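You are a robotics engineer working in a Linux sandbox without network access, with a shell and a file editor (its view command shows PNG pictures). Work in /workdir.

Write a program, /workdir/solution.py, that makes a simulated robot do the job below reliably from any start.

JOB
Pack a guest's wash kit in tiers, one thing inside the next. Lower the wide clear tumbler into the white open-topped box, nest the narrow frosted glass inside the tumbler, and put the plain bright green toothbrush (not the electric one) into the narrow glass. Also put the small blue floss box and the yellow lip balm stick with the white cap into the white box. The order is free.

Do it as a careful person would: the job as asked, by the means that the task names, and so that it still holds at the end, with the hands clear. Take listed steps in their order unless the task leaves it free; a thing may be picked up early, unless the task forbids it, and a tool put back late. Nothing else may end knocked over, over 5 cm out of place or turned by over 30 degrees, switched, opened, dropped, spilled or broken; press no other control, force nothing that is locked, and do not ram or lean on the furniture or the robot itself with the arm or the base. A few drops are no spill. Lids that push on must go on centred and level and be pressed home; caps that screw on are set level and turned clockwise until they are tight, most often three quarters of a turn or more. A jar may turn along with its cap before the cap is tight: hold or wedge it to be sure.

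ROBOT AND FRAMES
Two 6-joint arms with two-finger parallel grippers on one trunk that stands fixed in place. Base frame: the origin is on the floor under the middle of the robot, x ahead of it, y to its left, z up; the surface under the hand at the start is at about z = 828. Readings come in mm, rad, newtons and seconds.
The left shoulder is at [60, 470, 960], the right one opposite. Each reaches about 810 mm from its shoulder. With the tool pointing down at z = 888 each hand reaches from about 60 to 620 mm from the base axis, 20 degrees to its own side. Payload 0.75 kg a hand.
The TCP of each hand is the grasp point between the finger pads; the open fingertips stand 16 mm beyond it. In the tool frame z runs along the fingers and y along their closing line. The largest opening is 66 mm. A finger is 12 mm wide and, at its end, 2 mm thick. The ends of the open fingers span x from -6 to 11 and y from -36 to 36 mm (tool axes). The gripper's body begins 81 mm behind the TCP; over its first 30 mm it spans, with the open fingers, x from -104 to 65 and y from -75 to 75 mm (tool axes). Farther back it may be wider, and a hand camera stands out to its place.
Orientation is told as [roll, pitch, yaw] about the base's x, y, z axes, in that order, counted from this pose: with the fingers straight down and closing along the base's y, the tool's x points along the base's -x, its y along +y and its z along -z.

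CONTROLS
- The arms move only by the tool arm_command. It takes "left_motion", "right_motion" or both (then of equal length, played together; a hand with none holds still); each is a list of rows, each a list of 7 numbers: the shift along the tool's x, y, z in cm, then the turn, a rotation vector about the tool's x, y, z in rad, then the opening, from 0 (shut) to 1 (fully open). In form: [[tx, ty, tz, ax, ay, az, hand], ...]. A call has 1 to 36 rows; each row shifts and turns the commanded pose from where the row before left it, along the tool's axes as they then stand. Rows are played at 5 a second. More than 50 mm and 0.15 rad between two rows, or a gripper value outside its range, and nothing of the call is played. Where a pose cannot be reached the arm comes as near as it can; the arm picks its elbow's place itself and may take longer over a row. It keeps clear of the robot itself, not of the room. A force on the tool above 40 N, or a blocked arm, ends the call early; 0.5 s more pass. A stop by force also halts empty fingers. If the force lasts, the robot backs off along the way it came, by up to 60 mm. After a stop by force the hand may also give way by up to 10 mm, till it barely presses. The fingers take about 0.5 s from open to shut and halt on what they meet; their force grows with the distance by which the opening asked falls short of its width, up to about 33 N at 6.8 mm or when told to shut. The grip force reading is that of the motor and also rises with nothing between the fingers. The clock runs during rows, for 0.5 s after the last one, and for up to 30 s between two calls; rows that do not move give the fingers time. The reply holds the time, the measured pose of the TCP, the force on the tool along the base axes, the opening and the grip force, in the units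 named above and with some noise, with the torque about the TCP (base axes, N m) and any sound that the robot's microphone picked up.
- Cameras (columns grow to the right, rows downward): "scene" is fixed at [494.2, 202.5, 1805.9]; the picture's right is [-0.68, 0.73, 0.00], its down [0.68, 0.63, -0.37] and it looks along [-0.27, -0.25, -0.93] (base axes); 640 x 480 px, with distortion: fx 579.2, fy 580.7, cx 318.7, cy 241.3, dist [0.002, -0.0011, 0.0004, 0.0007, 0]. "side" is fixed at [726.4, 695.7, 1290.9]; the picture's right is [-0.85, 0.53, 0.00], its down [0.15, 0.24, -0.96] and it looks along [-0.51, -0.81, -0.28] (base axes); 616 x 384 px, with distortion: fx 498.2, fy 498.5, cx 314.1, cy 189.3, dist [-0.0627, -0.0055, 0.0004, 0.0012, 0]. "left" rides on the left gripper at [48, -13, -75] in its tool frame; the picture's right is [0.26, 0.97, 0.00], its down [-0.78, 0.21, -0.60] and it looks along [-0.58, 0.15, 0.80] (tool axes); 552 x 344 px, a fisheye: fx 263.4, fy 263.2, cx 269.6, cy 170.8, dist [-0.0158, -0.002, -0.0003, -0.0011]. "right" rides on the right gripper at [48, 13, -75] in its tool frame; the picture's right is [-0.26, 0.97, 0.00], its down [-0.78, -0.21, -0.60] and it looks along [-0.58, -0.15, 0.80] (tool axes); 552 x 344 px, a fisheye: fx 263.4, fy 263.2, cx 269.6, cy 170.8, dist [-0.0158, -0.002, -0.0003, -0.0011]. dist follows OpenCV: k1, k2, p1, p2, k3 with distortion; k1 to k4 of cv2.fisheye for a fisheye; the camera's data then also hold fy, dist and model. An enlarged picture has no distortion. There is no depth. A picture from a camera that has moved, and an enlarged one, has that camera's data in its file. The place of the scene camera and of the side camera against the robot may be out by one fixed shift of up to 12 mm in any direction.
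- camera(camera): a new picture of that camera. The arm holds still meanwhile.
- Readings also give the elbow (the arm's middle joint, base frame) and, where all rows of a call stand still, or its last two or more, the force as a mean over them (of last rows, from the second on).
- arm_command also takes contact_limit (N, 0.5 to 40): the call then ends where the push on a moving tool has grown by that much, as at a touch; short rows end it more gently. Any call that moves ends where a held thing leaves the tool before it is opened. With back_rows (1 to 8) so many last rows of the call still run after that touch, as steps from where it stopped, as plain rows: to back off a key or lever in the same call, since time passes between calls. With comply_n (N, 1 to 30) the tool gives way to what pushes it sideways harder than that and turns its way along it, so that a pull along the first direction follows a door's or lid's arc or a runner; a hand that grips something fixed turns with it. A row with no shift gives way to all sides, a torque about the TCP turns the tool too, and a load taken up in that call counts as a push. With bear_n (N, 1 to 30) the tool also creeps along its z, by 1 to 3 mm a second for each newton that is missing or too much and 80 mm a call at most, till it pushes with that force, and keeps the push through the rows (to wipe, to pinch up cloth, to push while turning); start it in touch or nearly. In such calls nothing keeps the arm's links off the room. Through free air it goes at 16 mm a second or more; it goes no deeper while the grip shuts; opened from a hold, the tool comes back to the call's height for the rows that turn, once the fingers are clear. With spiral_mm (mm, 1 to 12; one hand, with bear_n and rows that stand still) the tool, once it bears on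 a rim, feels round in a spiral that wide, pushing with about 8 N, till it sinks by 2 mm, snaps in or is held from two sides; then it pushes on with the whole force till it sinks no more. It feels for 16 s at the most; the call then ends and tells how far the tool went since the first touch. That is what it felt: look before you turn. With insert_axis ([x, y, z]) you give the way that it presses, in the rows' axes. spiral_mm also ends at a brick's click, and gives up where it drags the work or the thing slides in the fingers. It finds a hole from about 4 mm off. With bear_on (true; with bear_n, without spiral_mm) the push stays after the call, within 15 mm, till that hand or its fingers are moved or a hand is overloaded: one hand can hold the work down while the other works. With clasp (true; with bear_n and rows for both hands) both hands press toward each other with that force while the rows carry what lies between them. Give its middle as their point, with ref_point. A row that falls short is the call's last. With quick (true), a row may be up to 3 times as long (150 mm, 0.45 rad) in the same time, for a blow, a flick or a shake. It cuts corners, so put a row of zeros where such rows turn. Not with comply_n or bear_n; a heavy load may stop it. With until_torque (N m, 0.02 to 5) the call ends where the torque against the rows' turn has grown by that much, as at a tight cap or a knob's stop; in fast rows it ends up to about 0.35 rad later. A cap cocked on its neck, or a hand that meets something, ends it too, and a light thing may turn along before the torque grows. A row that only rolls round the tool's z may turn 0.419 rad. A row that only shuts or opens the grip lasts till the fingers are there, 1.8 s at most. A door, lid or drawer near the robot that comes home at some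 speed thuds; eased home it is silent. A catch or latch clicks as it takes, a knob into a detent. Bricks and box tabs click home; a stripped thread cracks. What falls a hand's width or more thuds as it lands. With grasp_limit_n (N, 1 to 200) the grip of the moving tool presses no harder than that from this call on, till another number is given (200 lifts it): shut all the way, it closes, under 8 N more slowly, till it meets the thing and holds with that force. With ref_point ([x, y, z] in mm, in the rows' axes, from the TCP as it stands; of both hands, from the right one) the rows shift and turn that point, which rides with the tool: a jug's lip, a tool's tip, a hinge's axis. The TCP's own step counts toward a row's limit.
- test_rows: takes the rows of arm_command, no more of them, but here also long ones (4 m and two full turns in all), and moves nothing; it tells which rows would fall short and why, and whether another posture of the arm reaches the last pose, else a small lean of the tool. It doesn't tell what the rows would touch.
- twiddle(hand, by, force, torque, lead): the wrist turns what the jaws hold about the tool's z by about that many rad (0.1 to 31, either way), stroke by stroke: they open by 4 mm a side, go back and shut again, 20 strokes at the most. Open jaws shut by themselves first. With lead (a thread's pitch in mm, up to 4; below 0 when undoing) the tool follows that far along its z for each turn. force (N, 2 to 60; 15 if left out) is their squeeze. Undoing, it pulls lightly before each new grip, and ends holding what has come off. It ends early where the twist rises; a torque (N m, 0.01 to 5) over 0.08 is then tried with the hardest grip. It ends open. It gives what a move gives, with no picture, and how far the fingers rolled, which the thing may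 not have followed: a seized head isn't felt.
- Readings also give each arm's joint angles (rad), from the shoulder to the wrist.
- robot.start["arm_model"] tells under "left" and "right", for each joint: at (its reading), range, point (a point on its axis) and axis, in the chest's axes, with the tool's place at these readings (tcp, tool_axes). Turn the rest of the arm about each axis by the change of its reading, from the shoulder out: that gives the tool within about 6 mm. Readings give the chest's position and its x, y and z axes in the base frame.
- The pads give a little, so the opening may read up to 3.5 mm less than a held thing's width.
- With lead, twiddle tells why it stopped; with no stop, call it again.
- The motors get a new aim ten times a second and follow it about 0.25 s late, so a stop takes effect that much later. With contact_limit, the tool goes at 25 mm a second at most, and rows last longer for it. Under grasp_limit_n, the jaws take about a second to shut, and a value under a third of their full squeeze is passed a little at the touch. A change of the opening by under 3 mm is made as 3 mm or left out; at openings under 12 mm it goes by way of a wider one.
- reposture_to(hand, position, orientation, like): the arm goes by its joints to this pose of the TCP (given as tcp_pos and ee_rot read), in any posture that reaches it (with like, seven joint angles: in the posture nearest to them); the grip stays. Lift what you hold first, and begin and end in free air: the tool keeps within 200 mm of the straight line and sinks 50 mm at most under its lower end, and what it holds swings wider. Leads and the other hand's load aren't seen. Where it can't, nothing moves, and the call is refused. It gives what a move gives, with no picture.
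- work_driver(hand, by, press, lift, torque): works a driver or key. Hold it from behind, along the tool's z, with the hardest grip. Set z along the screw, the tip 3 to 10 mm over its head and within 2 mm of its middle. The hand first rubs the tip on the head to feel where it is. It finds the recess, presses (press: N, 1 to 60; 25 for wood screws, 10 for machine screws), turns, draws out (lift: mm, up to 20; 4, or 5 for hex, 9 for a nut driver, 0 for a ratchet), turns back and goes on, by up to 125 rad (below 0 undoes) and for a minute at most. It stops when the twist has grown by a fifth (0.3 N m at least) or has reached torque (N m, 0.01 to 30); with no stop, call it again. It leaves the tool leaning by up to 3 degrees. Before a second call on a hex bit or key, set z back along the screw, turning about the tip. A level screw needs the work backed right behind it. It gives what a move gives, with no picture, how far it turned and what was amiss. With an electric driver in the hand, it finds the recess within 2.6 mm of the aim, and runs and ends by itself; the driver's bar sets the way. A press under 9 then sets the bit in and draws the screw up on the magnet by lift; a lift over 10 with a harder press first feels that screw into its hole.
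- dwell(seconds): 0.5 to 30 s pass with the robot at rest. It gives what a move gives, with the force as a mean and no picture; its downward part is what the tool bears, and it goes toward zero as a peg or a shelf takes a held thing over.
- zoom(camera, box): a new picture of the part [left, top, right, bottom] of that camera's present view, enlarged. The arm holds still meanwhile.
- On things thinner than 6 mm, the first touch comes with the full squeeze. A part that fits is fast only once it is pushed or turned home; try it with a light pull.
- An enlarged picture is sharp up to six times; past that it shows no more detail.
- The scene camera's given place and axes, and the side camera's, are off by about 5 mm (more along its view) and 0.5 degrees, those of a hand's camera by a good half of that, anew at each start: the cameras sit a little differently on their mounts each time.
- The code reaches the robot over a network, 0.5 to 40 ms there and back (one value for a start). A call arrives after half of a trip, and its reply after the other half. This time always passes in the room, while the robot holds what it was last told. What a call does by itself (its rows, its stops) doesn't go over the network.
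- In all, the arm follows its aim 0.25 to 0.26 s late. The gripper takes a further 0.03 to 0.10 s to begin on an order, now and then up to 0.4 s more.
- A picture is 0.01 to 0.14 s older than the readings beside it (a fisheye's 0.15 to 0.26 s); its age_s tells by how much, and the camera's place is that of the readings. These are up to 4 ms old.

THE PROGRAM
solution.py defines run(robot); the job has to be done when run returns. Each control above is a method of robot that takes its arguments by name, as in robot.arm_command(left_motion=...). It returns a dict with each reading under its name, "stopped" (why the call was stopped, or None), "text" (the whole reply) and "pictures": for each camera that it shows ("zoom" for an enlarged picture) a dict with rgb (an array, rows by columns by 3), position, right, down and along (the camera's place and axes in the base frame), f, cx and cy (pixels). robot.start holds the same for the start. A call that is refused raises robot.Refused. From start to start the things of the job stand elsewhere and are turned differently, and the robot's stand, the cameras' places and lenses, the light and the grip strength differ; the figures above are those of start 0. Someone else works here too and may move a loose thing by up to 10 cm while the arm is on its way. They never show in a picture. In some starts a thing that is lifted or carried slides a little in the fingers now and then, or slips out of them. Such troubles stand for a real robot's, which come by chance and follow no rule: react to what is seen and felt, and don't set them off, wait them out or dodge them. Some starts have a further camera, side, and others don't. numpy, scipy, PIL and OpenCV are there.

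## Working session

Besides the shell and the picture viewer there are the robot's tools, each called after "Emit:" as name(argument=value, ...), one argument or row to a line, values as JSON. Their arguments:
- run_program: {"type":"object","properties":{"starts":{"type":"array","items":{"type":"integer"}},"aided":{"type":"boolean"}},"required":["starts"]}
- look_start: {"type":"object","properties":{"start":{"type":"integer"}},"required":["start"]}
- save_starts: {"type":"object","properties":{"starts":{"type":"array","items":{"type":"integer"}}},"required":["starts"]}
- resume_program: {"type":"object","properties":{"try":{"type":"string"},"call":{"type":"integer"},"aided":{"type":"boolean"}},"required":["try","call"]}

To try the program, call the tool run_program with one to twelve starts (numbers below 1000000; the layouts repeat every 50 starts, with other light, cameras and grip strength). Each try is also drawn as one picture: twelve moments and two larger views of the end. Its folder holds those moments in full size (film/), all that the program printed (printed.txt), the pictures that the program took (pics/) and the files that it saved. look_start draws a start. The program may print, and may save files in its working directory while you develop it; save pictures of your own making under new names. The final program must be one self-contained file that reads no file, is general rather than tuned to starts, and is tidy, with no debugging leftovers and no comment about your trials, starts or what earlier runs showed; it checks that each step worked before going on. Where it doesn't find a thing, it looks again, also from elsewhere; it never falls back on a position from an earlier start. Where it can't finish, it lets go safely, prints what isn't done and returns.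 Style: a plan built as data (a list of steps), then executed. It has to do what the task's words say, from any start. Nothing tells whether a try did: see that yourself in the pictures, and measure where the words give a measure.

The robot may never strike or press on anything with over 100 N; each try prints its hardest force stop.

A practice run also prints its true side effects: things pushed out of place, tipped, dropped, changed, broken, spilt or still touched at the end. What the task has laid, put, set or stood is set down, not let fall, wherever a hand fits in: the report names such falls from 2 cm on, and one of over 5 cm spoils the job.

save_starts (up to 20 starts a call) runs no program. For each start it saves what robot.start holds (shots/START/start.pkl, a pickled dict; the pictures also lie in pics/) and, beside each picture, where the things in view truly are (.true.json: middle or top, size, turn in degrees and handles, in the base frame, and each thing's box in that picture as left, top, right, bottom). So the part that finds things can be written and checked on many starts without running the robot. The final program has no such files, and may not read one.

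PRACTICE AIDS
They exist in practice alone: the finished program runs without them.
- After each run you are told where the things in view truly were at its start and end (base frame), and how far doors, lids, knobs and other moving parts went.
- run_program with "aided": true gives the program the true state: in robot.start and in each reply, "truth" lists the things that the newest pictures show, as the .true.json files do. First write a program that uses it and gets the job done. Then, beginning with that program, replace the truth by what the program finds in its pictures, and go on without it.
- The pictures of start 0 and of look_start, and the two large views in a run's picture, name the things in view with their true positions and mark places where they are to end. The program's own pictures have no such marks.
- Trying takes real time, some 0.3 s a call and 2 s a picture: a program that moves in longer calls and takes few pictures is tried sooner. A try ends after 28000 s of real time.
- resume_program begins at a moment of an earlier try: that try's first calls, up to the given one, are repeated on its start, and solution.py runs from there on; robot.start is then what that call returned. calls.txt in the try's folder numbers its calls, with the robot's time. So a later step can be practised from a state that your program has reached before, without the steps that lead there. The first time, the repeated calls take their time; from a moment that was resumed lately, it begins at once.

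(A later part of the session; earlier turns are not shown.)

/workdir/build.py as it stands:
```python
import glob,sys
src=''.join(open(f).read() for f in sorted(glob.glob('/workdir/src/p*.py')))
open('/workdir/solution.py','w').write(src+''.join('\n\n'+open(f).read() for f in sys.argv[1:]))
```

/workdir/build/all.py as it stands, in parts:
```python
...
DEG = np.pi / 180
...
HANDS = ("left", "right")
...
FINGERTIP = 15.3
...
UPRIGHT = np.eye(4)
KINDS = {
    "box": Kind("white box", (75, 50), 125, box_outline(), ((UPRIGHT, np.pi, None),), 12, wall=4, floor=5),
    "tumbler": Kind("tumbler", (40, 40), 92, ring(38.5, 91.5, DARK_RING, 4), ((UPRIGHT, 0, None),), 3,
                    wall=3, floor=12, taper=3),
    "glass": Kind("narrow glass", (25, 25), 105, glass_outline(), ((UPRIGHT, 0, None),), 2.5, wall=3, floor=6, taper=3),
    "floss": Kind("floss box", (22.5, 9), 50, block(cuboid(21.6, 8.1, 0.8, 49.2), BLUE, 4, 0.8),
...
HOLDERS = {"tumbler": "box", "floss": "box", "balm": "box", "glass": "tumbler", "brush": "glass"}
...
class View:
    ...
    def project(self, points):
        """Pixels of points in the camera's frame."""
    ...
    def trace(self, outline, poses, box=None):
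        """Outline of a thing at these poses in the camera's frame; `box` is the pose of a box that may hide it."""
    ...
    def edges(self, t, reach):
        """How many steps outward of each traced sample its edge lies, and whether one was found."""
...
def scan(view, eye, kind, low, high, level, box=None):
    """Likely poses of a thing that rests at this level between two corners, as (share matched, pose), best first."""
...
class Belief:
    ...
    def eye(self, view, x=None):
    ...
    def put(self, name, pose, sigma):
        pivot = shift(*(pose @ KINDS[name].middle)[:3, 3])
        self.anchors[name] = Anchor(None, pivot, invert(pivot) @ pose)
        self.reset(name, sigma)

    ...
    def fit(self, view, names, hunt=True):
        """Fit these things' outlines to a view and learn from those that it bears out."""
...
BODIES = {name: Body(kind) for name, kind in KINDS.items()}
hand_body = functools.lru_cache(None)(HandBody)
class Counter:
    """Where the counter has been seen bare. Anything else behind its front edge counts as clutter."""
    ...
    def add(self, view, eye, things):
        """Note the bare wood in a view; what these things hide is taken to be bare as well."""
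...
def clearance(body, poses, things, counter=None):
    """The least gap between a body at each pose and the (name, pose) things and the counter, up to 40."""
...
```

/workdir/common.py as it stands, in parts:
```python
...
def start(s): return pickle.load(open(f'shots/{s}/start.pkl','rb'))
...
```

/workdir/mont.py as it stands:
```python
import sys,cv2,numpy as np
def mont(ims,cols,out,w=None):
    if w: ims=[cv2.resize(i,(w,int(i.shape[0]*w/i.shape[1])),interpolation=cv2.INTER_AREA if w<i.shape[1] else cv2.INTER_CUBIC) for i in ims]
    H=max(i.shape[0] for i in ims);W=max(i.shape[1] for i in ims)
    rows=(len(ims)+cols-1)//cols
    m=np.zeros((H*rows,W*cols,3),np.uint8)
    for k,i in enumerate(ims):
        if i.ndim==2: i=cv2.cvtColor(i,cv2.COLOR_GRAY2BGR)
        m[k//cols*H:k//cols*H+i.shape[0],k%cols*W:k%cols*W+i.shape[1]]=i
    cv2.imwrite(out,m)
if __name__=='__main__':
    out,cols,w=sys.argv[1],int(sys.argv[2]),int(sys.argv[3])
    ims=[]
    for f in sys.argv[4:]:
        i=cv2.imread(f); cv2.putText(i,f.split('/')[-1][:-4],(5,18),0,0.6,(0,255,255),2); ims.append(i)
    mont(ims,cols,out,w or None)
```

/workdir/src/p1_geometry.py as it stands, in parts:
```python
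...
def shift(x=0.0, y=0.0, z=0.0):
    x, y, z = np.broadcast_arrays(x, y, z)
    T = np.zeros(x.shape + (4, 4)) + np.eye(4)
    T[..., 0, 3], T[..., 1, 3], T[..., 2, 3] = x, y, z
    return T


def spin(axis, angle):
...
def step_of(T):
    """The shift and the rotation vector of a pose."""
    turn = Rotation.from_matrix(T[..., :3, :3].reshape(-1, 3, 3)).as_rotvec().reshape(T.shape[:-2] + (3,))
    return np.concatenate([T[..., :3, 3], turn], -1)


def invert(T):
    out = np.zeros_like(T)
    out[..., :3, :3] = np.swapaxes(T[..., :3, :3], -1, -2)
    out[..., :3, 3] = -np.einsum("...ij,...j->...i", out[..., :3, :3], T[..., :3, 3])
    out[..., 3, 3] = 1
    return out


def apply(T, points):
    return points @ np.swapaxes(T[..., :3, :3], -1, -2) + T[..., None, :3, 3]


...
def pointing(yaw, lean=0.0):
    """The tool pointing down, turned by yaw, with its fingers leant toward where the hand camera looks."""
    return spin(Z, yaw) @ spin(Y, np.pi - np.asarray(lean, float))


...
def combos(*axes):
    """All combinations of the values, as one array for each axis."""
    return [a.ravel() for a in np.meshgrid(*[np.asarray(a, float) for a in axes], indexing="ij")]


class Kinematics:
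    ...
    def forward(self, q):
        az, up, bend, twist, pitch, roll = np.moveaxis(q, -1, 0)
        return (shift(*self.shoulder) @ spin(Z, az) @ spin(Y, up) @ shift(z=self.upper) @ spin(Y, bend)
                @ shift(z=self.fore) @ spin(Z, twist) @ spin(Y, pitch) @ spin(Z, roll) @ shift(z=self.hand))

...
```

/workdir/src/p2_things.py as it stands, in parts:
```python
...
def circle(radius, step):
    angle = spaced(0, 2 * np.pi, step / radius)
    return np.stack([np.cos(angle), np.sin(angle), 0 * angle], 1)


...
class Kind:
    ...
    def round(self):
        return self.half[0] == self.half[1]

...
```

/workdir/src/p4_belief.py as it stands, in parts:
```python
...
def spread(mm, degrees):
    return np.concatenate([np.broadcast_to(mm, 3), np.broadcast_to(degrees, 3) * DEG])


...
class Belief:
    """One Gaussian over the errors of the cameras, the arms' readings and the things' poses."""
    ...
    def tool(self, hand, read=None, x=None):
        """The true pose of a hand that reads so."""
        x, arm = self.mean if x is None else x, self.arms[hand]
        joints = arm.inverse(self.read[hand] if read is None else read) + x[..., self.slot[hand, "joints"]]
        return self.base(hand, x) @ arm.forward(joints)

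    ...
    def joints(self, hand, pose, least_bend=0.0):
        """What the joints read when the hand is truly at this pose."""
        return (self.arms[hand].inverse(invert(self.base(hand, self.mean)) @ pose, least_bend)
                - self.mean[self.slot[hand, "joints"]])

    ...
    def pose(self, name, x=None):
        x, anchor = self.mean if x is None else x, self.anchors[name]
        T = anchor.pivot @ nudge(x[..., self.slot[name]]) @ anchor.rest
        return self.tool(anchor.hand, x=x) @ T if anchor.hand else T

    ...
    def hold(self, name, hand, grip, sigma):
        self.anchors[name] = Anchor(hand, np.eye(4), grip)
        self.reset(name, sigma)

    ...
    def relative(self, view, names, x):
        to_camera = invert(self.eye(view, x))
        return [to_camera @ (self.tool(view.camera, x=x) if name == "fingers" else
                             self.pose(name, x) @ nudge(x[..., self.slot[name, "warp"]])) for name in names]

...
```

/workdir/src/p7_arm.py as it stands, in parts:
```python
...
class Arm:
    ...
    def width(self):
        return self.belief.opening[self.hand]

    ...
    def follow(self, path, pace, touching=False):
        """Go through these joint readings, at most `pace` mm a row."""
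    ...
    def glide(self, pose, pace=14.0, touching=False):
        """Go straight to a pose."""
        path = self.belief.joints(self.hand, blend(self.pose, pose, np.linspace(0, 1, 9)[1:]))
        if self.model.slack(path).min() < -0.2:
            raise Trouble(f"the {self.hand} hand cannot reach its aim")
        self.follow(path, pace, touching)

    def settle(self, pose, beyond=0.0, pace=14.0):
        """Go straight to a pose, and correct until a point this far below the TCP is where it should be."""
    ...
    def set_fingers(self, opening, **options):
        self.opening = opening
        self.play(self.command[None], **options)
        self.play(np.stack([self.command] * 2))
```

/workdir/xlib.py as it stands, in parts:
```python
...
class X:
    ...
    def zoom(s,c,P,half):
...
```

```bash
cd /workdir; cat > src/p6_plan.py <<'E'


# ---------------------------------------------------------------- grips and ways

LIFT, OVER = 45.0, 14.0


@dataclass(frozen=True)
class Grips:
    """Ways to hold a thing by a part of one width."""
    poses: np.ndarray    # of the hand in the thing's frame
    cost: np.ndarray
    turns: np.ndarray    # that leave the thing the same
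    width: float
    force: float

    @property
    def ready(self):
        """The opening to take the thing with."""
        return min(WIDEST, self.width + 26)

    @property
    def loose(self):
        """The opening to let go with."""
        return max(self.width + 6, 15)

    def at(self, poses):
        """The hand for each of the thing's poses, each turn and each grip."""
        return poses[:, None, None] @ self.turns[:, None] @ self.poses


def grips_of(name, spots, leans, turns, width, force, best_lean=0.0, past=5.0):
    """Grips with the pads at the (x, y, z, yaw, cost) spots and the fingertips `past` them."""
    index, lean = combos(range(len(spots)), leans)
    x, y, z, yaw, cost = np.array(spots, float)[index.astype(int)].T
    poses = shift(x, y, z) @ pointing(yaw * DEG, lean * DEG) @ shift(-3.5, 0, past - FINGERTIP)
    clear = clearance(hand_body(min(WIDEST, width + 26)), poses, [(name, UPRIGHT)]) > 3
    cost = cost + ((np.abs(lean) - best_lean) / 45) ** 2
    return Grips(poses[clear], cost[clear], spin(Z, np.arange(turns) * 2 * np.pi / turns), width, force)


def all_grips():
    walls = [(0, 48, 0), (0, -48, 0), (73, 0, 90), (-73, 0, 90)]
    slant = np.arange(-60, 61, 10)
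    return {
        "box": [grips_of("box", [(x, y, 104, yaw + flip, abs(x) / 100) for x, y, yaw in walls for flip in (0, 180)],
                         np.arange(-20, 71, 10), 1, 4, 200)],
        "tumbler": [grips_of("tumbler", [(0, y, 73, 0, 0) for y in (-38.5, 38.5)], np.arange(-20, 41, 10), 24, 3, 200)],
        "glass": [grips_of("glass", [(0, 0, 89, 0, 0), (0, 0, 95, 0, 0.7)], np.arange(-10, 71, 10), 24, 50, 22)],
        "floss": [grips_of("floss", [(0, 0, 44, 0, 0)], slant, 2, 18, 14),
                  grips_of("floss", [(0, 0, 42, 90, 1)], slant, 2, 45, 14)],
        "balm": [grips_of("balm", [(0, 0, 57, 0, 0)], slant, 24, 18, 14)],
        "brush": [grips_of("brush", [(0, 0, z, 0, 0) for z in (125, 138)], np.r_[-110:-39:10, 40:111:10], 24, 9, 25, 80, 3)],
    }


GRIPS = all_grips()


@dataclass
class Move:
    """One hand takes a thing and sets it down at a target."""
    name: str
    hand: str
    grips: Grips
    grip: np.ndarray     # the hand in the thing's frame as it is taken
    target: np.ndarray
    cost: float


def inside(name, things, holder=None):
    """Whether a thing's foot is down in its holder."""
    holder = holder or HOLDERS.get(name)
    if holder not in things or name not in things:
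        return False
    kind, foot = KINDS[holder], (invert(things[holder]) @ things[name])[:3, 3]
    within = np.hypot(*foot[:2]) < kind.half[0] if kind.round else (np.abs(foot[:2]) < kind.half).all()
    return bool(within and -10 < foot[Z] < kind.height / 2)


def rise_of(name, pose, things):
    """How far a thing at this pose goes straight up before it is free."""
    tops = [things[holder][Z, 3] + KINDS[holder].height for holder in ("box", "tumbler", "glass")
            if holder != name and inside(name, {**things, name: pose}, holder)]
    return max([LIFT] + [top + OVER - pose[Z, 3] for top in tops])


def contents(name, things):
    held = [other for other, holder in HOLDERS.items() if holder == name and inside(other, things)]
    return held + [inner for other in held for inner in contents(other, things)]


def apart_from(things, *names):
    return [(name, pose) for name, pose in things.items() if name not in names]


def tightness(gap, least=2.0):
    return np.where(gap > least, 12 / np.maximum(gap, least), np.inf)


class Planner:
    def __init__(self, belief, counter):
        self.belief, self.counter = belief, counter

    def strain(self, hand, poses, rise):
        """The cost of reaching these poses and the ones `rise` above them."""
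        arm = self.belief.arms[hand]
        slack = np.minimum(*[arm.slack(self.belief.joints(hand, shift(z=z) @ poses)) for z in (0, rise)])
        return np.where(slack > 0, 0.15 / (np.abs(slack) + 0.07), np.inf)

    def crowding(self, cost, poses, opening, others):
        """The cost with that added of what the hand comes close to on its way straight down."""
        cost, gap = cost.copy(), np.full(cost.shape, 40.0)
        for z in (0, 12, 30, 55):
            open_ = np.isfinite(cost) & (gap > 2)
            gap[open_] = np.minimum(gap[open_], clearance(hand_body(opening), shift(z=z) @ poses[open_], others, self.counter))
        return cost + tightness(gap)

    def taking(self, name, hand, grips, things):
        """The cost of taking a thing by each grip, and the turn for it."""
        poses = grips.at(things[name][None])[0]
        cost = self.strain(hand, poses, rise_of(name, things[name], things)) + grips.cost
        cost = self.crowding(cost, poses, grips.ready, apart_from(things, name))
        return cost.min(0), cost.argmin(0)

    def leaving(self, name, hand, grips, things, targets, cost):
        """The cost of setting it down, for each target, turn and grip."""
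        poses = grips.at(targets)
        cost = cost + self.strain(hand, poses, rise_of(name, targets[0], things))
        return self.crowding(cost, poses, grips.loose, apart_from(things, name, *contents(name, things)))

    def moves(self, name, things, targets, costs):
        """Direct moves to one of the targets, the best first."""
        found = []
        for hand, grips in itertools.product(HANDS, GRIPS[name]):
            take, turn = self.taking(name, hand, grips, things)
            total = self.leaving(name, hand, grips, things, targets, take + np.reshape(costs, (-1, 1, 1)))
            for n in np.flatnonzero(np.isfinite(total.min((0, 1)))):
                k, t = np.unravel_index(total[..., n].argmin(), total.shape[:2])
                first = grips.turns[turn[n]]
                found.append(Move(name, hand, grips, first @ grips.poses[n], targets[k] @ grips.turns[t] @ invert(first), total[k, t, n]))
        return sorted(found, key=lambda move: move.cost)

    def route(self, hand, start, end, things, opening, load=()):
        """Joint readings up from one pose, across and down to the other, or None. `load` is (name, pose in the hand)."""
        arm, best = self.belief.arms[hand], (4.0, None)
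        others = apart_from(things, *[name for name, _ in load])
        for height in max(start[Z, 3], end[Z, 3]) + np.array([0, 30, 60, 100, 150, 210]):
            up, down = (self.belief.joints(hand, shift(z=np.linspace(0, height - T[Z, 3], 9)) @ T, 0.36) for T in (start, end))
            path = np.clip(np.vstack([up, np.linspace(up[-1], down[-1], 40), down[::-1]]), arm.LOW - 0.12, arm.HIGH + 0.04)
            poses = self.belief.tool(hand, arm.forward(path))
            gaps = np.min([clearance(hand_body(round(opening)), poses, others, self.counter)]
                          + [clearance(BODIES[name], poses @ pose, others, self.counter) for name, pose in load], 0)
            ends = np.min([np.linalg.norm(poses[:, :3, 3] - T[:3, 3], axis=1) for T in (start, end)], 0)
            gap = (gaps + np.clip(12 - 0.3 * ends, 0, 12)).min()
            if gap > 22:
                return path
            best = max(best, (gap - 0.02 * (height - start[Z, 3]), path), key=lambda item: item[0])
        return best[1]
E
cat > e5.py <<'E'
import pickle
TN={'box':'brush box','tumbler':'rinsing cup','glass':'toothbrush glass','floss':'floss box','balm':'lip balm','brush':'toothbrush'}
def fmt(S): return ' '.join(f"{n[:3]}:{s.clear:.1f}/{s.support:.2f}{'' if s.seen else '!' if s.absent else '?'}" for n,s in S.items())
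class Lab:
    def __init__(s,robot):
        np.set_printoptions(suppress=True,precision=1,linewidth=160)
        s.robot=robot; s.b=b=Belief(robot.start); s.arms={h:Arm(robot,b,h) for h in HANDS}; s.counter=Counter(); s.P=Planner(b,s.counter); s.T={}; s.n=0
        for h in HANDS: b.fit(b.take(h,robot.start['pictures'][h]),['fingers'])
        for h,sg in zip(HANDS,(1,-1)): s.arms[h].glide(shift(300,480*sg,1140)@pointing(0),36)
        v=s.cam('scene')
        for n in KINDS:
            c=np.array(s.T[TN[n]]['centre']); p=v.project(apply(invert(b.eye(v)),c[None]))[0]; w=55+KINDS[n].radius*.5
            box=[int(max(0,p[0]-w)),int(max(0,p[1]-w*.75)),int(min(640,p[0]+w)),int(min(480,p[1]+w*.75))]
            z=b.take('scene',robot.zoom(camera='scene',box=box)['pictures']['zoom'])
            F=scan(z,b.eye(z),KINDS[n],c[:2]-30,c[:2]+30,828,b.walls(z,n)); b.put(n,F[0][1],spread((30,30,0),(0,0,0 if KINDS[n].round and n!='brush' else 15))); b.fit(z,[n],False)
        s.counter.add(v,b.eye(v),s.things())
        for h,sg in zip(HANDS,(1,-1)):
            for T in (shift(300,250*sg,1130)@pointing(-45*sg*DEG),shift(440,200*sg,1100)@pointing(-80*sg*DEG,5*DEG)@spin(X,15*sg*DEG),shift(300,40*sg,1100)@pointing(5*sg*DEG,-5*DEG)@spin(X,10*sg*DEG)):
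                s.arms[h].follow(b.joints(h,T[None]),36); v=s.cam(h); b.fit(v,list(KINDS)); s.counter.add(v,b.eye(v),s.things())
            s.park(h)
    def park(s,h): s.travel(h,shift(300,480 if h=='left' else -480,1140)@pointing(0))
    def things(s): return {n:s.b.pose(n) for n in s.b.anchors}
    def cam(s,c):
        r=s.robot.camera(camera=c); s.T.update({t['name']:t for t in r.get('truth',[])}); return s.b.take(c,r['pictures'][c])
    def look(s,h,tag,*show):
        v=s.cam(h); S=s.b.fit(v,list(KINDS)); print(s.n,tag,fmt({n:x for n,x in S.items() if x.clear>.2}))
        im=cv2.resize(np.ascontiguousarray(v.lens['rgb'][...,::-1]),None,fx=2,fy=2,interpolation=cv2.INTER_CUBIC); cv2.imwrite(f'raw{s.n:02d}.png',im)
        for n,T in zip(KINDS,s.b.relative(v,list(KINDS),s.b.mean)):
            t=v.trace(KINDS[n].outline,T[None],s.b.walls(v,n)); o,f=v.edges(t,2)
            for p,c,ff,oo in zip(t.pixel,t.clear,f,o):
                if abs(p).max()<5000: cv2.circle(im,tuple(int(a) for a in np.round((p+.5)*2-.5)),2,(0,255,255) if ff and abs(oo)<1.2 else (0,0,255) if c else (255,128,0),-1)
        cv2.imwrite(f'look{s.n:02d}.png',im); s.n+=1
        for n in show:
            t=s.T[TN[n]]; T=s.b.pose(n); print('     ',n,'true',t['centre'],t['yaw'],'tilt',t['tilt'],t['foot_top_z'],'belief',(T@KINDS[n].middle)[:3,3],'tilt',np.round(np.arccos(T[2,2])/DEG,1))
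    def travel(s,h,T,load=()):
        path=s.P.route(h,s.arms[h].pose,T,s.things(),s.arms[h].width,[(n,invert(s.arms[h].pose)@s.b.pose(n)) for n in load]); s.arms[h].follow(path,34)
    def err(s,h,T,tag):
        e=s.arms[h].pose; print('   ',tag,(e-T)[:3,3],step_of(e@invert(T))[3:]/DEG,'w',s.arms[h].width)
    def take(s,m):
        a=s.arms[m.hand]; n=m.name; a.set_fingers(m.grips.ready); aim=lambda z: shift(z=z)@s.b.pose(n)@m.grip
        s.travel(m.hand,aim(LIFT+20)); s.look(m.hand,'hover',n); a.glide(aim(LIFT-10)); s.err(m.hand,aim(LIFT-10),'glide'); s.look(m.hand,'near')
        a.glide(aim(0)); s.err(m.hand,aim(0),'glide'); a.settle(aim(0)); s.err(m.hand,aim(0),'settle')
        a.set_fingers(0,grasp_limit_n=m.grips.force); s.err(m.hand,aim(0),'shut')
        s.b.hold(n,m.hand,invert(a.pose)@s.b.pose(n),spread(2,3)); a.doubt[:,0,0]+=.01**2
        T=shift(z=LIFT)@a.pose; a.glide(T); s.err(m.hand,T,'lift'); s.look(m.hand,'lifted',n)
    def leave(s,m,target):
        a=s.arms[m.hand]; n=m.name; rise=rise_of(n,target(),s.things()); aim=lambda z: shift(z=z)@target()@invert(s.b.pose(n))@a.pose
        s.travel(m.hand,aim(rise+10),[n]); s.look(m.hand,'over',n); a.settle(aim(rise),60); s.err(m.hand,aim(rise),'settle'); s.look(m.hand,'over',n)
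        for z in (rise*.6,25,8,0,-4,-8):
            a.glide(aim(z),touching=z<5); s.err(m.hand,aim(z),f'z={z:.0f}')
            if z in (25,0,-8): s.look(m.hand,'low',n)
        a.set_fingers(m.grips.loose); s.b.put(n,target(),spread((4,4,2),(1,1,0 if KINDS[n].round else 4))); a.glide(shift(z=LIFT+30)@a.pose); s.look(m.hand,'left',n,'box')
def run(robot):
    L=Lab(robot); b=L.b
    def into(n,slots):
        H=HOLDERS[n]; th=L.things(); m=L.P.moves(n,th,th[H]@slots,np.zeros(len(slots)))[0]; rel=invert(th[H])@m.target
        print('MOVE',n,m.hand,round(m.cost,1),rel[:3,3],'lean',np.round(np.arccos(-m.grip[2,2])/DEG)); L.take(m); L.leave(m,lambda:b.pose(H)@rel); return m
    into('tumbler',shift([28,-28],0,5))
    side=np.sign((invert(b.pose('box'))@b.pose('tumbler'))[0,3])
    into('floss',np.array([shift(-42*side,17*w,z)@spin(X,8*DEG*w) for w in (1,-1) for z in (13,)]))
    L.park('left')
    into('glass',shift([0.],0,12))
    L.park('right'); L.cam('scene')
    th=L.things(); m=L.P.moves('box',th,th['box'][None],[0])[0]; print('MOVE box',m.hand,m.grip[:3,3],np.round(np.arccos(-m.grip[2,2])/DEG)); L.take(m)
    a=L.arms[m.hand]; a.glide(shift(0,60,0)@a.pose); L.look(m.hand,'carried','box','tumbler','floss','glass'); L.cam('side') if 'side' in robot.start['pictures'] else 0
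    a.glide(shift(0,-60,0)@a.pose); a.glide(shift(z=-LIFT)@a.pose); a.set_fingers(30); a.glide(shift(z=60)@a.pose); L.look(m.hand,'end','box','tumbler','floss','glass')
E
python3 build.py e5.py; python3 -c "
import time;t=time.time()
from dev import *
print(time.time()-t,{n:[len(g.poses) for g in G] for n,G in GRIPS.items()})"
```

```text
0.6174788475036621 {'box': [60], 'tumbler': [12], 'glass': [18], 'floss': [13, 13], 'balm': [13], 'brush': [32]}
```

Emit:
run_program(
  starts=[14],
  aided=true,
)

```text
start 14: the program crashed; ended at 222 s after 133 calls; force stops 0; side effects: brush box was pushed out of place; brush box is still touched; picture: runs/008_start14/film.png
truly, at the start (base frame, mm): rinsing cup middle [400.0, 255.0, 874.0], turned 44.0 degrees; brush box middle [355.0, 82.0, 890.0], turned -21.0 degrees; toothbrush glass middle [590.0, -97.0, 881.0], turned -47.0 degrees; toothbrush middle [284.0, -20.0, 833.0], turned -90.0 degrees; floss box middle [251.0, 316.0, 853.0], turned 170.0 degrees; lip balm middle [330.0, -110.0, 856.0], turned -90.0 degrees; lip balm cap middle [330.0, -110.0, 881.0], turned -90.0 degrees; soap dispenser pump middle [638.0, 270.0, 988.0], slid to -0.0 (shut 0.0, open 14.0); cleaning sponge middle [550.0, 240.0, 843.0]; ultraviolet box start button middle [513.0, 390.0, 861.0], slid to -0.0 (shut 0.0, open 3.0)
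truly, at the end (base frame, mm): rinsing cup middle [356.0, 234.0, 874.0], turned 39.0 degrees; brush box middle [353.0, 139.0, 927.0], turned -22.0 degrees; toothbrush glass middle [378.0, 129.0, 920.0], turned -10.0 degrees; toothbrush middle [284.0, -20.0, 833.0], turned -90.0 degrees; floss box middle [308.0, 139.0, 896.0], turned 158.0 degrees; lip balm middle [330.0, -110.0, 856.0], turned -90.0 degrees; lip balm cap middle [330.0, -110.0, 881.0], turned -90.0 degrees; cleaning sponge middle [550.0, 240.0, 843.0]; ultraviolet box start button middle [513.0, 390.0, 861.0], slid to -0.0 (shut 0.0, open 3.0); soap dispenser pump middle [638.0, 270.0, 988.0], slid to -0.0 (shut 0.0, open 14.0); soap dispenser middle [650.0, 270.0, 895.0], turned -90.0 degrees; basin plug middle [650.0, 170.0, 841.0], turned -90.0 degrees; basin tap lever middle [675.0, -575.0, 1027.0], turned to -0.0 degrees (shut 0.0, open 26.0); soap bar middle [670.0, 50.0, 841.0], turned -70.0 degrees; ultraviolet box middle [566.0, 470.0, 853.0], turned -90.0 degrees; ultraviolet box lid middle [584.0, 470.0, 885.0], turned to -0.0 degrees (shut 0.0, open 100.0)
truly, parts that move: soap dispenser pump slides from 0 (shut) to 14 (open) mm: -0 at the start, -0 to -0 on the way, -0 at the end; ultraviolet box start button slides from 0 (shut) to 3 (open) mm: -0 at the start, -0 to -0 on the way, -0 at the end; ultraviolet box lid turns from 0 (shut) to 100 (open) degrees: -0 at the start, -0 to -0 on the way, -0 at the end; battery tester test button slides from 0 (shut) to 3 (open) mm: -0 at the start, -0 to -0 on the way, -0 at the end; basin tap lever turns from 0 (shut) to 26 (open) degrees: -0 at the start, -0 to -0 on the way, -0 at the end; middle vanity drawer slides from 0 (shut) to 350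 (open) mm: 0 at the start, 0 to 0 on the way, 0 at the end
80.0, 72.0, 890.0] -9.0 tilt 0 [838.0, 943.0] belief [385.9  71.8 890.6] tilt 0.5
26 left box:0.4/0.94 tum:0.5/0.00? gla:0.5/0.58
      glass true [381.0, 70.0, 885.0] -10.0 tilt 0 [832.0, 937.0] belief [379.8  65.1 894.6] tilt 0.3
      box true [356.0, 80.0, 890.0] -21.0 tilt 0 [828.0, 953.0] belief [362.4  84.6 890.5] tilt 0.0
MOVE box left [ 73.   -5.2 113.5] 10.0
27 hover box:0.8/0.80 tum:1.0/0.02! gla:1.0/0.14! flo:0.4/0.57?
      box true [356.0, 80.0, 890.0] -21.0 tilt 0 [828.0, 953.0] belief [362.4  84.6 890.5] tilt 0.0
    glide [0.6 0.6 1.3] [-0.2 -0.   0.1] w 30.2
28 near box:0.5/0.96 tum:1.0/0.05! gla:1.0/0.12! flo:0.4/0.43?
    glide [1.9 0.6 0.4] [ 0.2 -0.   0.3] w 30.2
    settle [-0.4  0.1  0.4] [-0.2  0.1 -0.2] w 30.2
    shut [-0.4  0.2  0.4] [-0.2  0.1 -0.2] w 3.4
    lift [ 0.5  1.4 -5.6] [0.8 0.5 0.3] w 3.4
29 lifted box:0.3/0.86 tum:0.8/0.07! gla:0.9/0.13! flo:0.4/0.52?
      box true [354.0, 83.0, 927.0] -21.0 tilt 2 [861.0, 993.0] belief [361.1  86.1 926.9] tilt 2.4
30 carried box:0.4/0.82
      box true [353.0, 139.0, 927.0] -22.0 tilt 2 [862.0, 993.0] belief [360.5 142.3 927.4] tilt 2.2
      tumbler true [356.0, 234.0, 874.0] 40.0 tilt 0 [828.0, 920.0] belief [384.8  69.9 879. ] tilt 0.0
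      floss true [308.0, 139.0, 896.0] 158.0 tilt 2 [870.0, 921.0] belief [314.2  82.3 864.8] tilt 7.5
      glass true [378.0, 129.0, 920.0] -10.0 tilt 2 [867.0, 974.0] belief [379.8  65.1 894.6] tilt 0.3
Traceback (most recent call last):
  File "solution.py", line 1097, in run
    a=L.arms[m.hand]; a.glide(shift(0,60,0)@a.pose); L.look(m.hand,'carried','box','tumbler','floss','glass'); L.cam('side') if 'side' in robot.start['pictures'] else 0
                                                                                                               ~~~~~^^^^^^^^
  File "solution.py", line 1056, in cam
    r=s.robot.camera(camera=c); s.T.update({t['name']:t for t in r.get('truth',[])}); return s.b.take(c,r['pictures'][c])
                                                                                             ~~~~~~~~^^^^^^^^^^^^^^^^^^^^
  File "solution.py", line 557, in take
    self.mount.setdefault(camera, invert(self.read[camera]) @ view.read)
                                         ~~~~~~~~~^^^^^^^^
KeyError: 'side'
```

```bash
cd /workdir/runs/008_start14; head -95 printed.txt | cut -c1-150
```

```text
MOVE tumbler left 1.5 [-28.   0.   5.] lean 0.0
0 hover box:0.3/0.96 tum:0.9/0.00!
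      tumbler true [354.0, 223.0, 874.0] 44.0 tilt 0 [828.0, 920.0] belief [404.6 253.5 874. ] tilt 0.0
    glide [-1.  -1.7  0.7] [ 0.1 -0.1 -0. ] w 29.1
1 near box:0.2/0.70? tum:0.8/0.00!
    glide [-0.4  0.1  1. ] [-0.2 -0.1 -0.1] w 29.1
    settle [ 0.1 -0.   0.3] [-0.2  0.  -0.1] w 29.1
    shut [ 0.6 -0.1  0.2] [-0.2 -0.1 -0.1] w 0.0
    lift [1.  0.2 0.8] [-0.1 -0.1 -0. ] w 0.0
2 lifted box:0.2/0.80? tum:0.6/0.08!
      tumbler true [354.0, 223.0, 874.0] 44.0 tilt 0 [828.0, 920.0] belief [405.6 253.4 919.9] tilt 0.2
3 over box:0.6/0.98 tum:0.6/0.20!
      tumbler true [354.0, 223.0, 874.0] 44.0 tilt 0 [828.0, 920.0] belief [ 385.5   69.  1020.1] tilt 0.9
    settle [ 0.4  0.4 -0.2] [ 0.   0.1 -0.4] w 0.0
4 over box:0.7/1.00 tum:0.6/0.11!
      tumbler true [354.0, 223.0, 874.0] 44.0 tilt 0 [828.0, 920.0] belief [ 385.6   69.6 1012.9] tilt 0.2
    z=80 [0.7 0.2 0.2] [-0.   0.1  0.1] w 0.0
    z=25 [-0.1  0.1  0. ] [-0.  -0.2 -0. ] w 0.0
5 low box:0.5/0.90 tum:0.6/0.00! flo:0.4/0.00?
      tumbler true [354.0, 223.0, 874.0] 44.0 tilt 0 [828.0, 920.0] belief [385.4  69.7 904.3] tilt 0.2
    z=8 [-1.4  0.2  0.8] [0.  0.2 0.1] w 0.0
    z=0 [ 0.1 -0.7  1.5] [-0.  -0.  -0.2] w 0.0
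6 low box:0.4/0.83 tum:0.6/0.00!
      tumbler true [354.0, 223.0, 874.0] 44.0 tilt 0 [828.0, 920.0] belief [385.4  68.5 880.4] tilt 0.1
    z=-4 [ 0.6 -0.8  0.9] [-0.  -0.  -0.2] w 0.0
    z=-8 [ 0.6 -0.3  1.2] [-0.3 -0.1 -0.1] w 0.0
7 low box:0.3/0.65? tum:0.5/0.00?
      tumbler true [354.0, 223.0, 874.0] 44.0 tilt 0 [828.0, 920.0] belief [386.1  68.8 872.3] tilt 0.2
8 left box:0.7/0.79 tum:0.8/0.02!
      tumbler true [354.0, 223.0, 874.0] 44.0 tilt 0 [828.0, 920.0] belief [384.8  69.9 879. ] tilt 0.0
      box true [355.0, 82.0, 890.0] -21.0 tilt 0 [828.0, 953.0] belief [358.8  80.  890.5] tilt 0.0
MOVE floss left 3.4 [42. 17. 13.] lean 0.0
9 hover box:0.2/0.84? flo:1.0/1.00
      floss true [251.0, 316.0, 853.0] 170.0 tilt 0 [828.0, 878.0] belief [256.5 315.  853. ] tilt 0.0
    glide [-0.6 -0.3 -0.2] [0.1 0.2 0.1] w 44.0
10 near flo:1.0/0.81
    glide [ 0.7 -0.3  1.7] [-0.1 -0.3  0.2] w 44.0
    settle [-0.9 -1.2 -0.1] [-0.2  0.2 -0.4] w 44.0
    shut [-0.8 -0.6 -0.6] [-0.2  0.3 -0.4] w 17.1
    lift [ 1.3 -0.   0.8] [ 0.  -0.1  0.1] w 17.1
11 lifted box:0.4/0.50? gla:0.5/0.43? flo:1.0/0.85
      floss true [252.0, 315.0, 899.0] 170.0 tilt 1 [874.0, 924.0] belief [257.8 314.8 899.7] tilt 1.6
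12 over box:0.8/0.94 tum:0.4/0.08? flo:1.0/0.81 bal:1.0/0.94 bru:0.6/0.91
      floss true [311.0, 84.0, 1001.0] 158.0 tilt 9 [975.0, 1027.0] belief [ 315.9   83.3 1000.5] tilt 7.7
    settle [-0.7 -0.9 -0. ] [-0.   0.1 -0.2] w 17.1
13 over box:0.8/0.94 tum:0.6/0.09! flo:1.0/0.81 bal:1.0/0.96 bru:0.6/0.94
      floss true [310.0, 83.0, 993.0] 158.0 tilt 9 [967.0, 1019.0] belief [314.2  82.2 992.3] tilt 8.1
    z=76 [-0.6  0.  -0.4] [-0.1 -0.2 -0.2] w 17.1
    z=25 [0.5 0.4 0.4] [ 0.  -0.3  0.4] w 17.1
14 low box:0.6/0.92 tum:0.5/0.00? flo:0.4/0.74 bal:0.9/0.93
      floss true [312.0, 84.0, 892.0] 159.0 tilt 9 [866.0, 918.0] belief [316.2  83.  891.4] tilt 7.9
    z=8 [-0.  -0.4  2.2] [-0.  -0.  -0.1] w 17.1
    z=0 [ 1.1 -0.1  0.8] [-0. -0.  0.] w 17.1
15 low box:0.5/0.95 tum:0.3/0.00?
      floss true [312.0, 84.0, 867.0] 158.0 tilt 9 [841.0, 894.0] belief [316.6  82.7 867.1] tilt 8.0
    z=-4 [0.8 0.3 1.2] [ 0.  -0.1  0.2] w 17.1
    z=-8 [ 1.6 -0.   2.2] [-0.1 -0.2  0.2] w 17.1
16 low box:0.5/0.98
      floss true [313.0, 84.0, 861.0] 159.0 tilt 9 [835.0, 887.0] belief [317.1  82.9 860.4] tilt 8.1
17 left box:0.7/0.91 tum:0.6/0.09! gla:0.3/0.43? flo:0.6/0.71 bal:1.0/0.87 bru:0.3/0.94
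      floss true [312.0, 81.0, 857.0] 158.0 tilt 0 [832.0, 882.0] belief [312.9  79.9 864.8] tilt 7.5
      box true [355.0, 82.0, 890.0] -21.0 tilt 0 [828.0, 953.0] belief [361.   82.2 890.5] tilt 0.0
MOVE glass right 5.8 [-0.  0. 12.] lean 40.0
18 hover gla:1.0/0.84
      glass true [590.0, -97.0, 881.0] -47.0 tilt 0 [828.0, 933.0] belief [595.2 -98.5 880.5] tilt 0.0
    glide [-0.   0.2  5.4] [ 0.1 -0.2  0.2] w 66.1
19 near gla:1.0/0.84
    glide [0.6 0.5 7.1] [ 0.4 -0.5  0.1] w 66.1
    settle [-0.   0.8  1.2] [ 0.  -0.2  0. ] w 66.1
    shut [-0.8  1.6  0.7] [-0.  -0.1  0.2] w 46.5
    lift [-1.4 -0.1 -2.5] [-0.   0.3 -0.2] w 46.5
20 lifted gla:1.0/0.68
      glass true [588.0, -96.0, 923.0] -48.0 tilt 1 [870.0, 976.0] belief [593.3 -97.8 923.8] tilt 0.7
21 over gla:1.0/0.53?
      glass true [379.0, 69.0, 1029.0] -9.0 tilt 1 [976.0, 1082.0] belief [ 385.1   69.7 1030. ] tilt 0.4
    settle [0.2 0.  0.2] [0.1 0.1 0.1] w 46.2
22 over gla:1.0/0.60
      glass true [379.0, 70.0, 1019.0] -9.0 tilt 1 [966.0, 1072.0] belief [ 385.6   71.  1020. ] tilt 0.3
    z=73 [2.3 0.7 0.7] [ 0.1 -0.2 -0.2] w 46.2
    z=25 [ 0.1 -1.9  0.5] [-0.2 -0.3  0.1] w 46.2
23 low box:0.5/0.67 tum:0.6/0.00! gla:1.0/0.43?
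      glass true [379.0, 68.0, 922.0] -9.0 tilt 1 [870.0, 975.0] belief [385.   68.3 922.8] tilt 0.2
    z=8 [-0.4  0.6  1.1] [-0.1 -0.2 -0. ] w 46.2
    z=0 [-1.1  1.1  1.4] [ 0.2  0.3 -0.1] w 46.2
24 low box:0.4/0.52? tum:0.5/0.04? gla:1.0/0.64
      glass true [378.0, 72.0, 899.0] -9.0 tilt 0 [846.0, 952.0] belief [383.7  72.2 899.3] tilt 0.5
    z=-4 [-0.  -0.1 -0.1] [ 0.1  0.3 -0.1] w 46.2
    z=-8 [0.5 0.9 0.7] [0.3 0.2 0.2] w 46.2
25 low box:0.3/0.33? gla:0.8/0.67
      glass true [380.0, 72.0, 890.0] -9.0 tilt 0 [838.0, 943.0] belief [385.9  71.8 890.6] tilt 0.5
26 left box:0.4/0.94 tum:0.5/0.00? gla:0.5/0.58
      glass true [381.0, 70.0, 885.0] -10.0 tilt 0 [832.0, 937.0] belief [379.8  65.1 894.6] tilt 0.3
      box true [356.0, 80.0, 890.0] -21.0 tilt 0 [828.0, 953.0] belief [362.4  84.6 890.5] tilt 0.0
MOVE box left [ 73.   -5.2 113.5] 10.0
27 hover box:0.8/0.80 tum:1.0/0.02! gla:1.0/0.14! flo:0.4/0.57?
```

View /workdir/runs/008_start14/film.png

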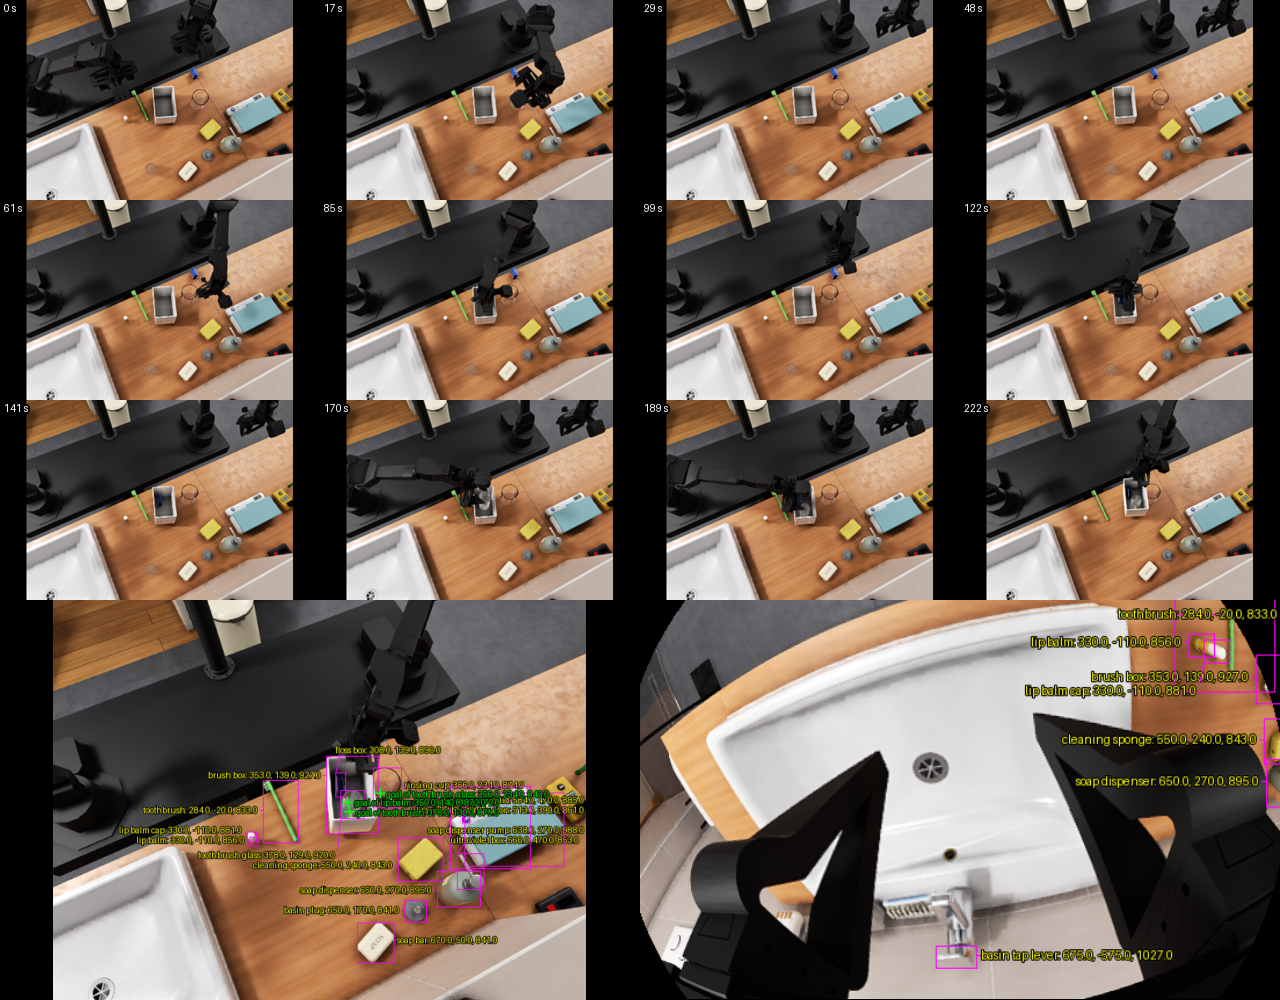

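```bash
cd /workdir/runs/008_start14; python3 ../../mont.py ../../v/a.png 3 660 look11.png look13.png look17.png look22.png look26.png look29.png
```

```text
(no output)
```

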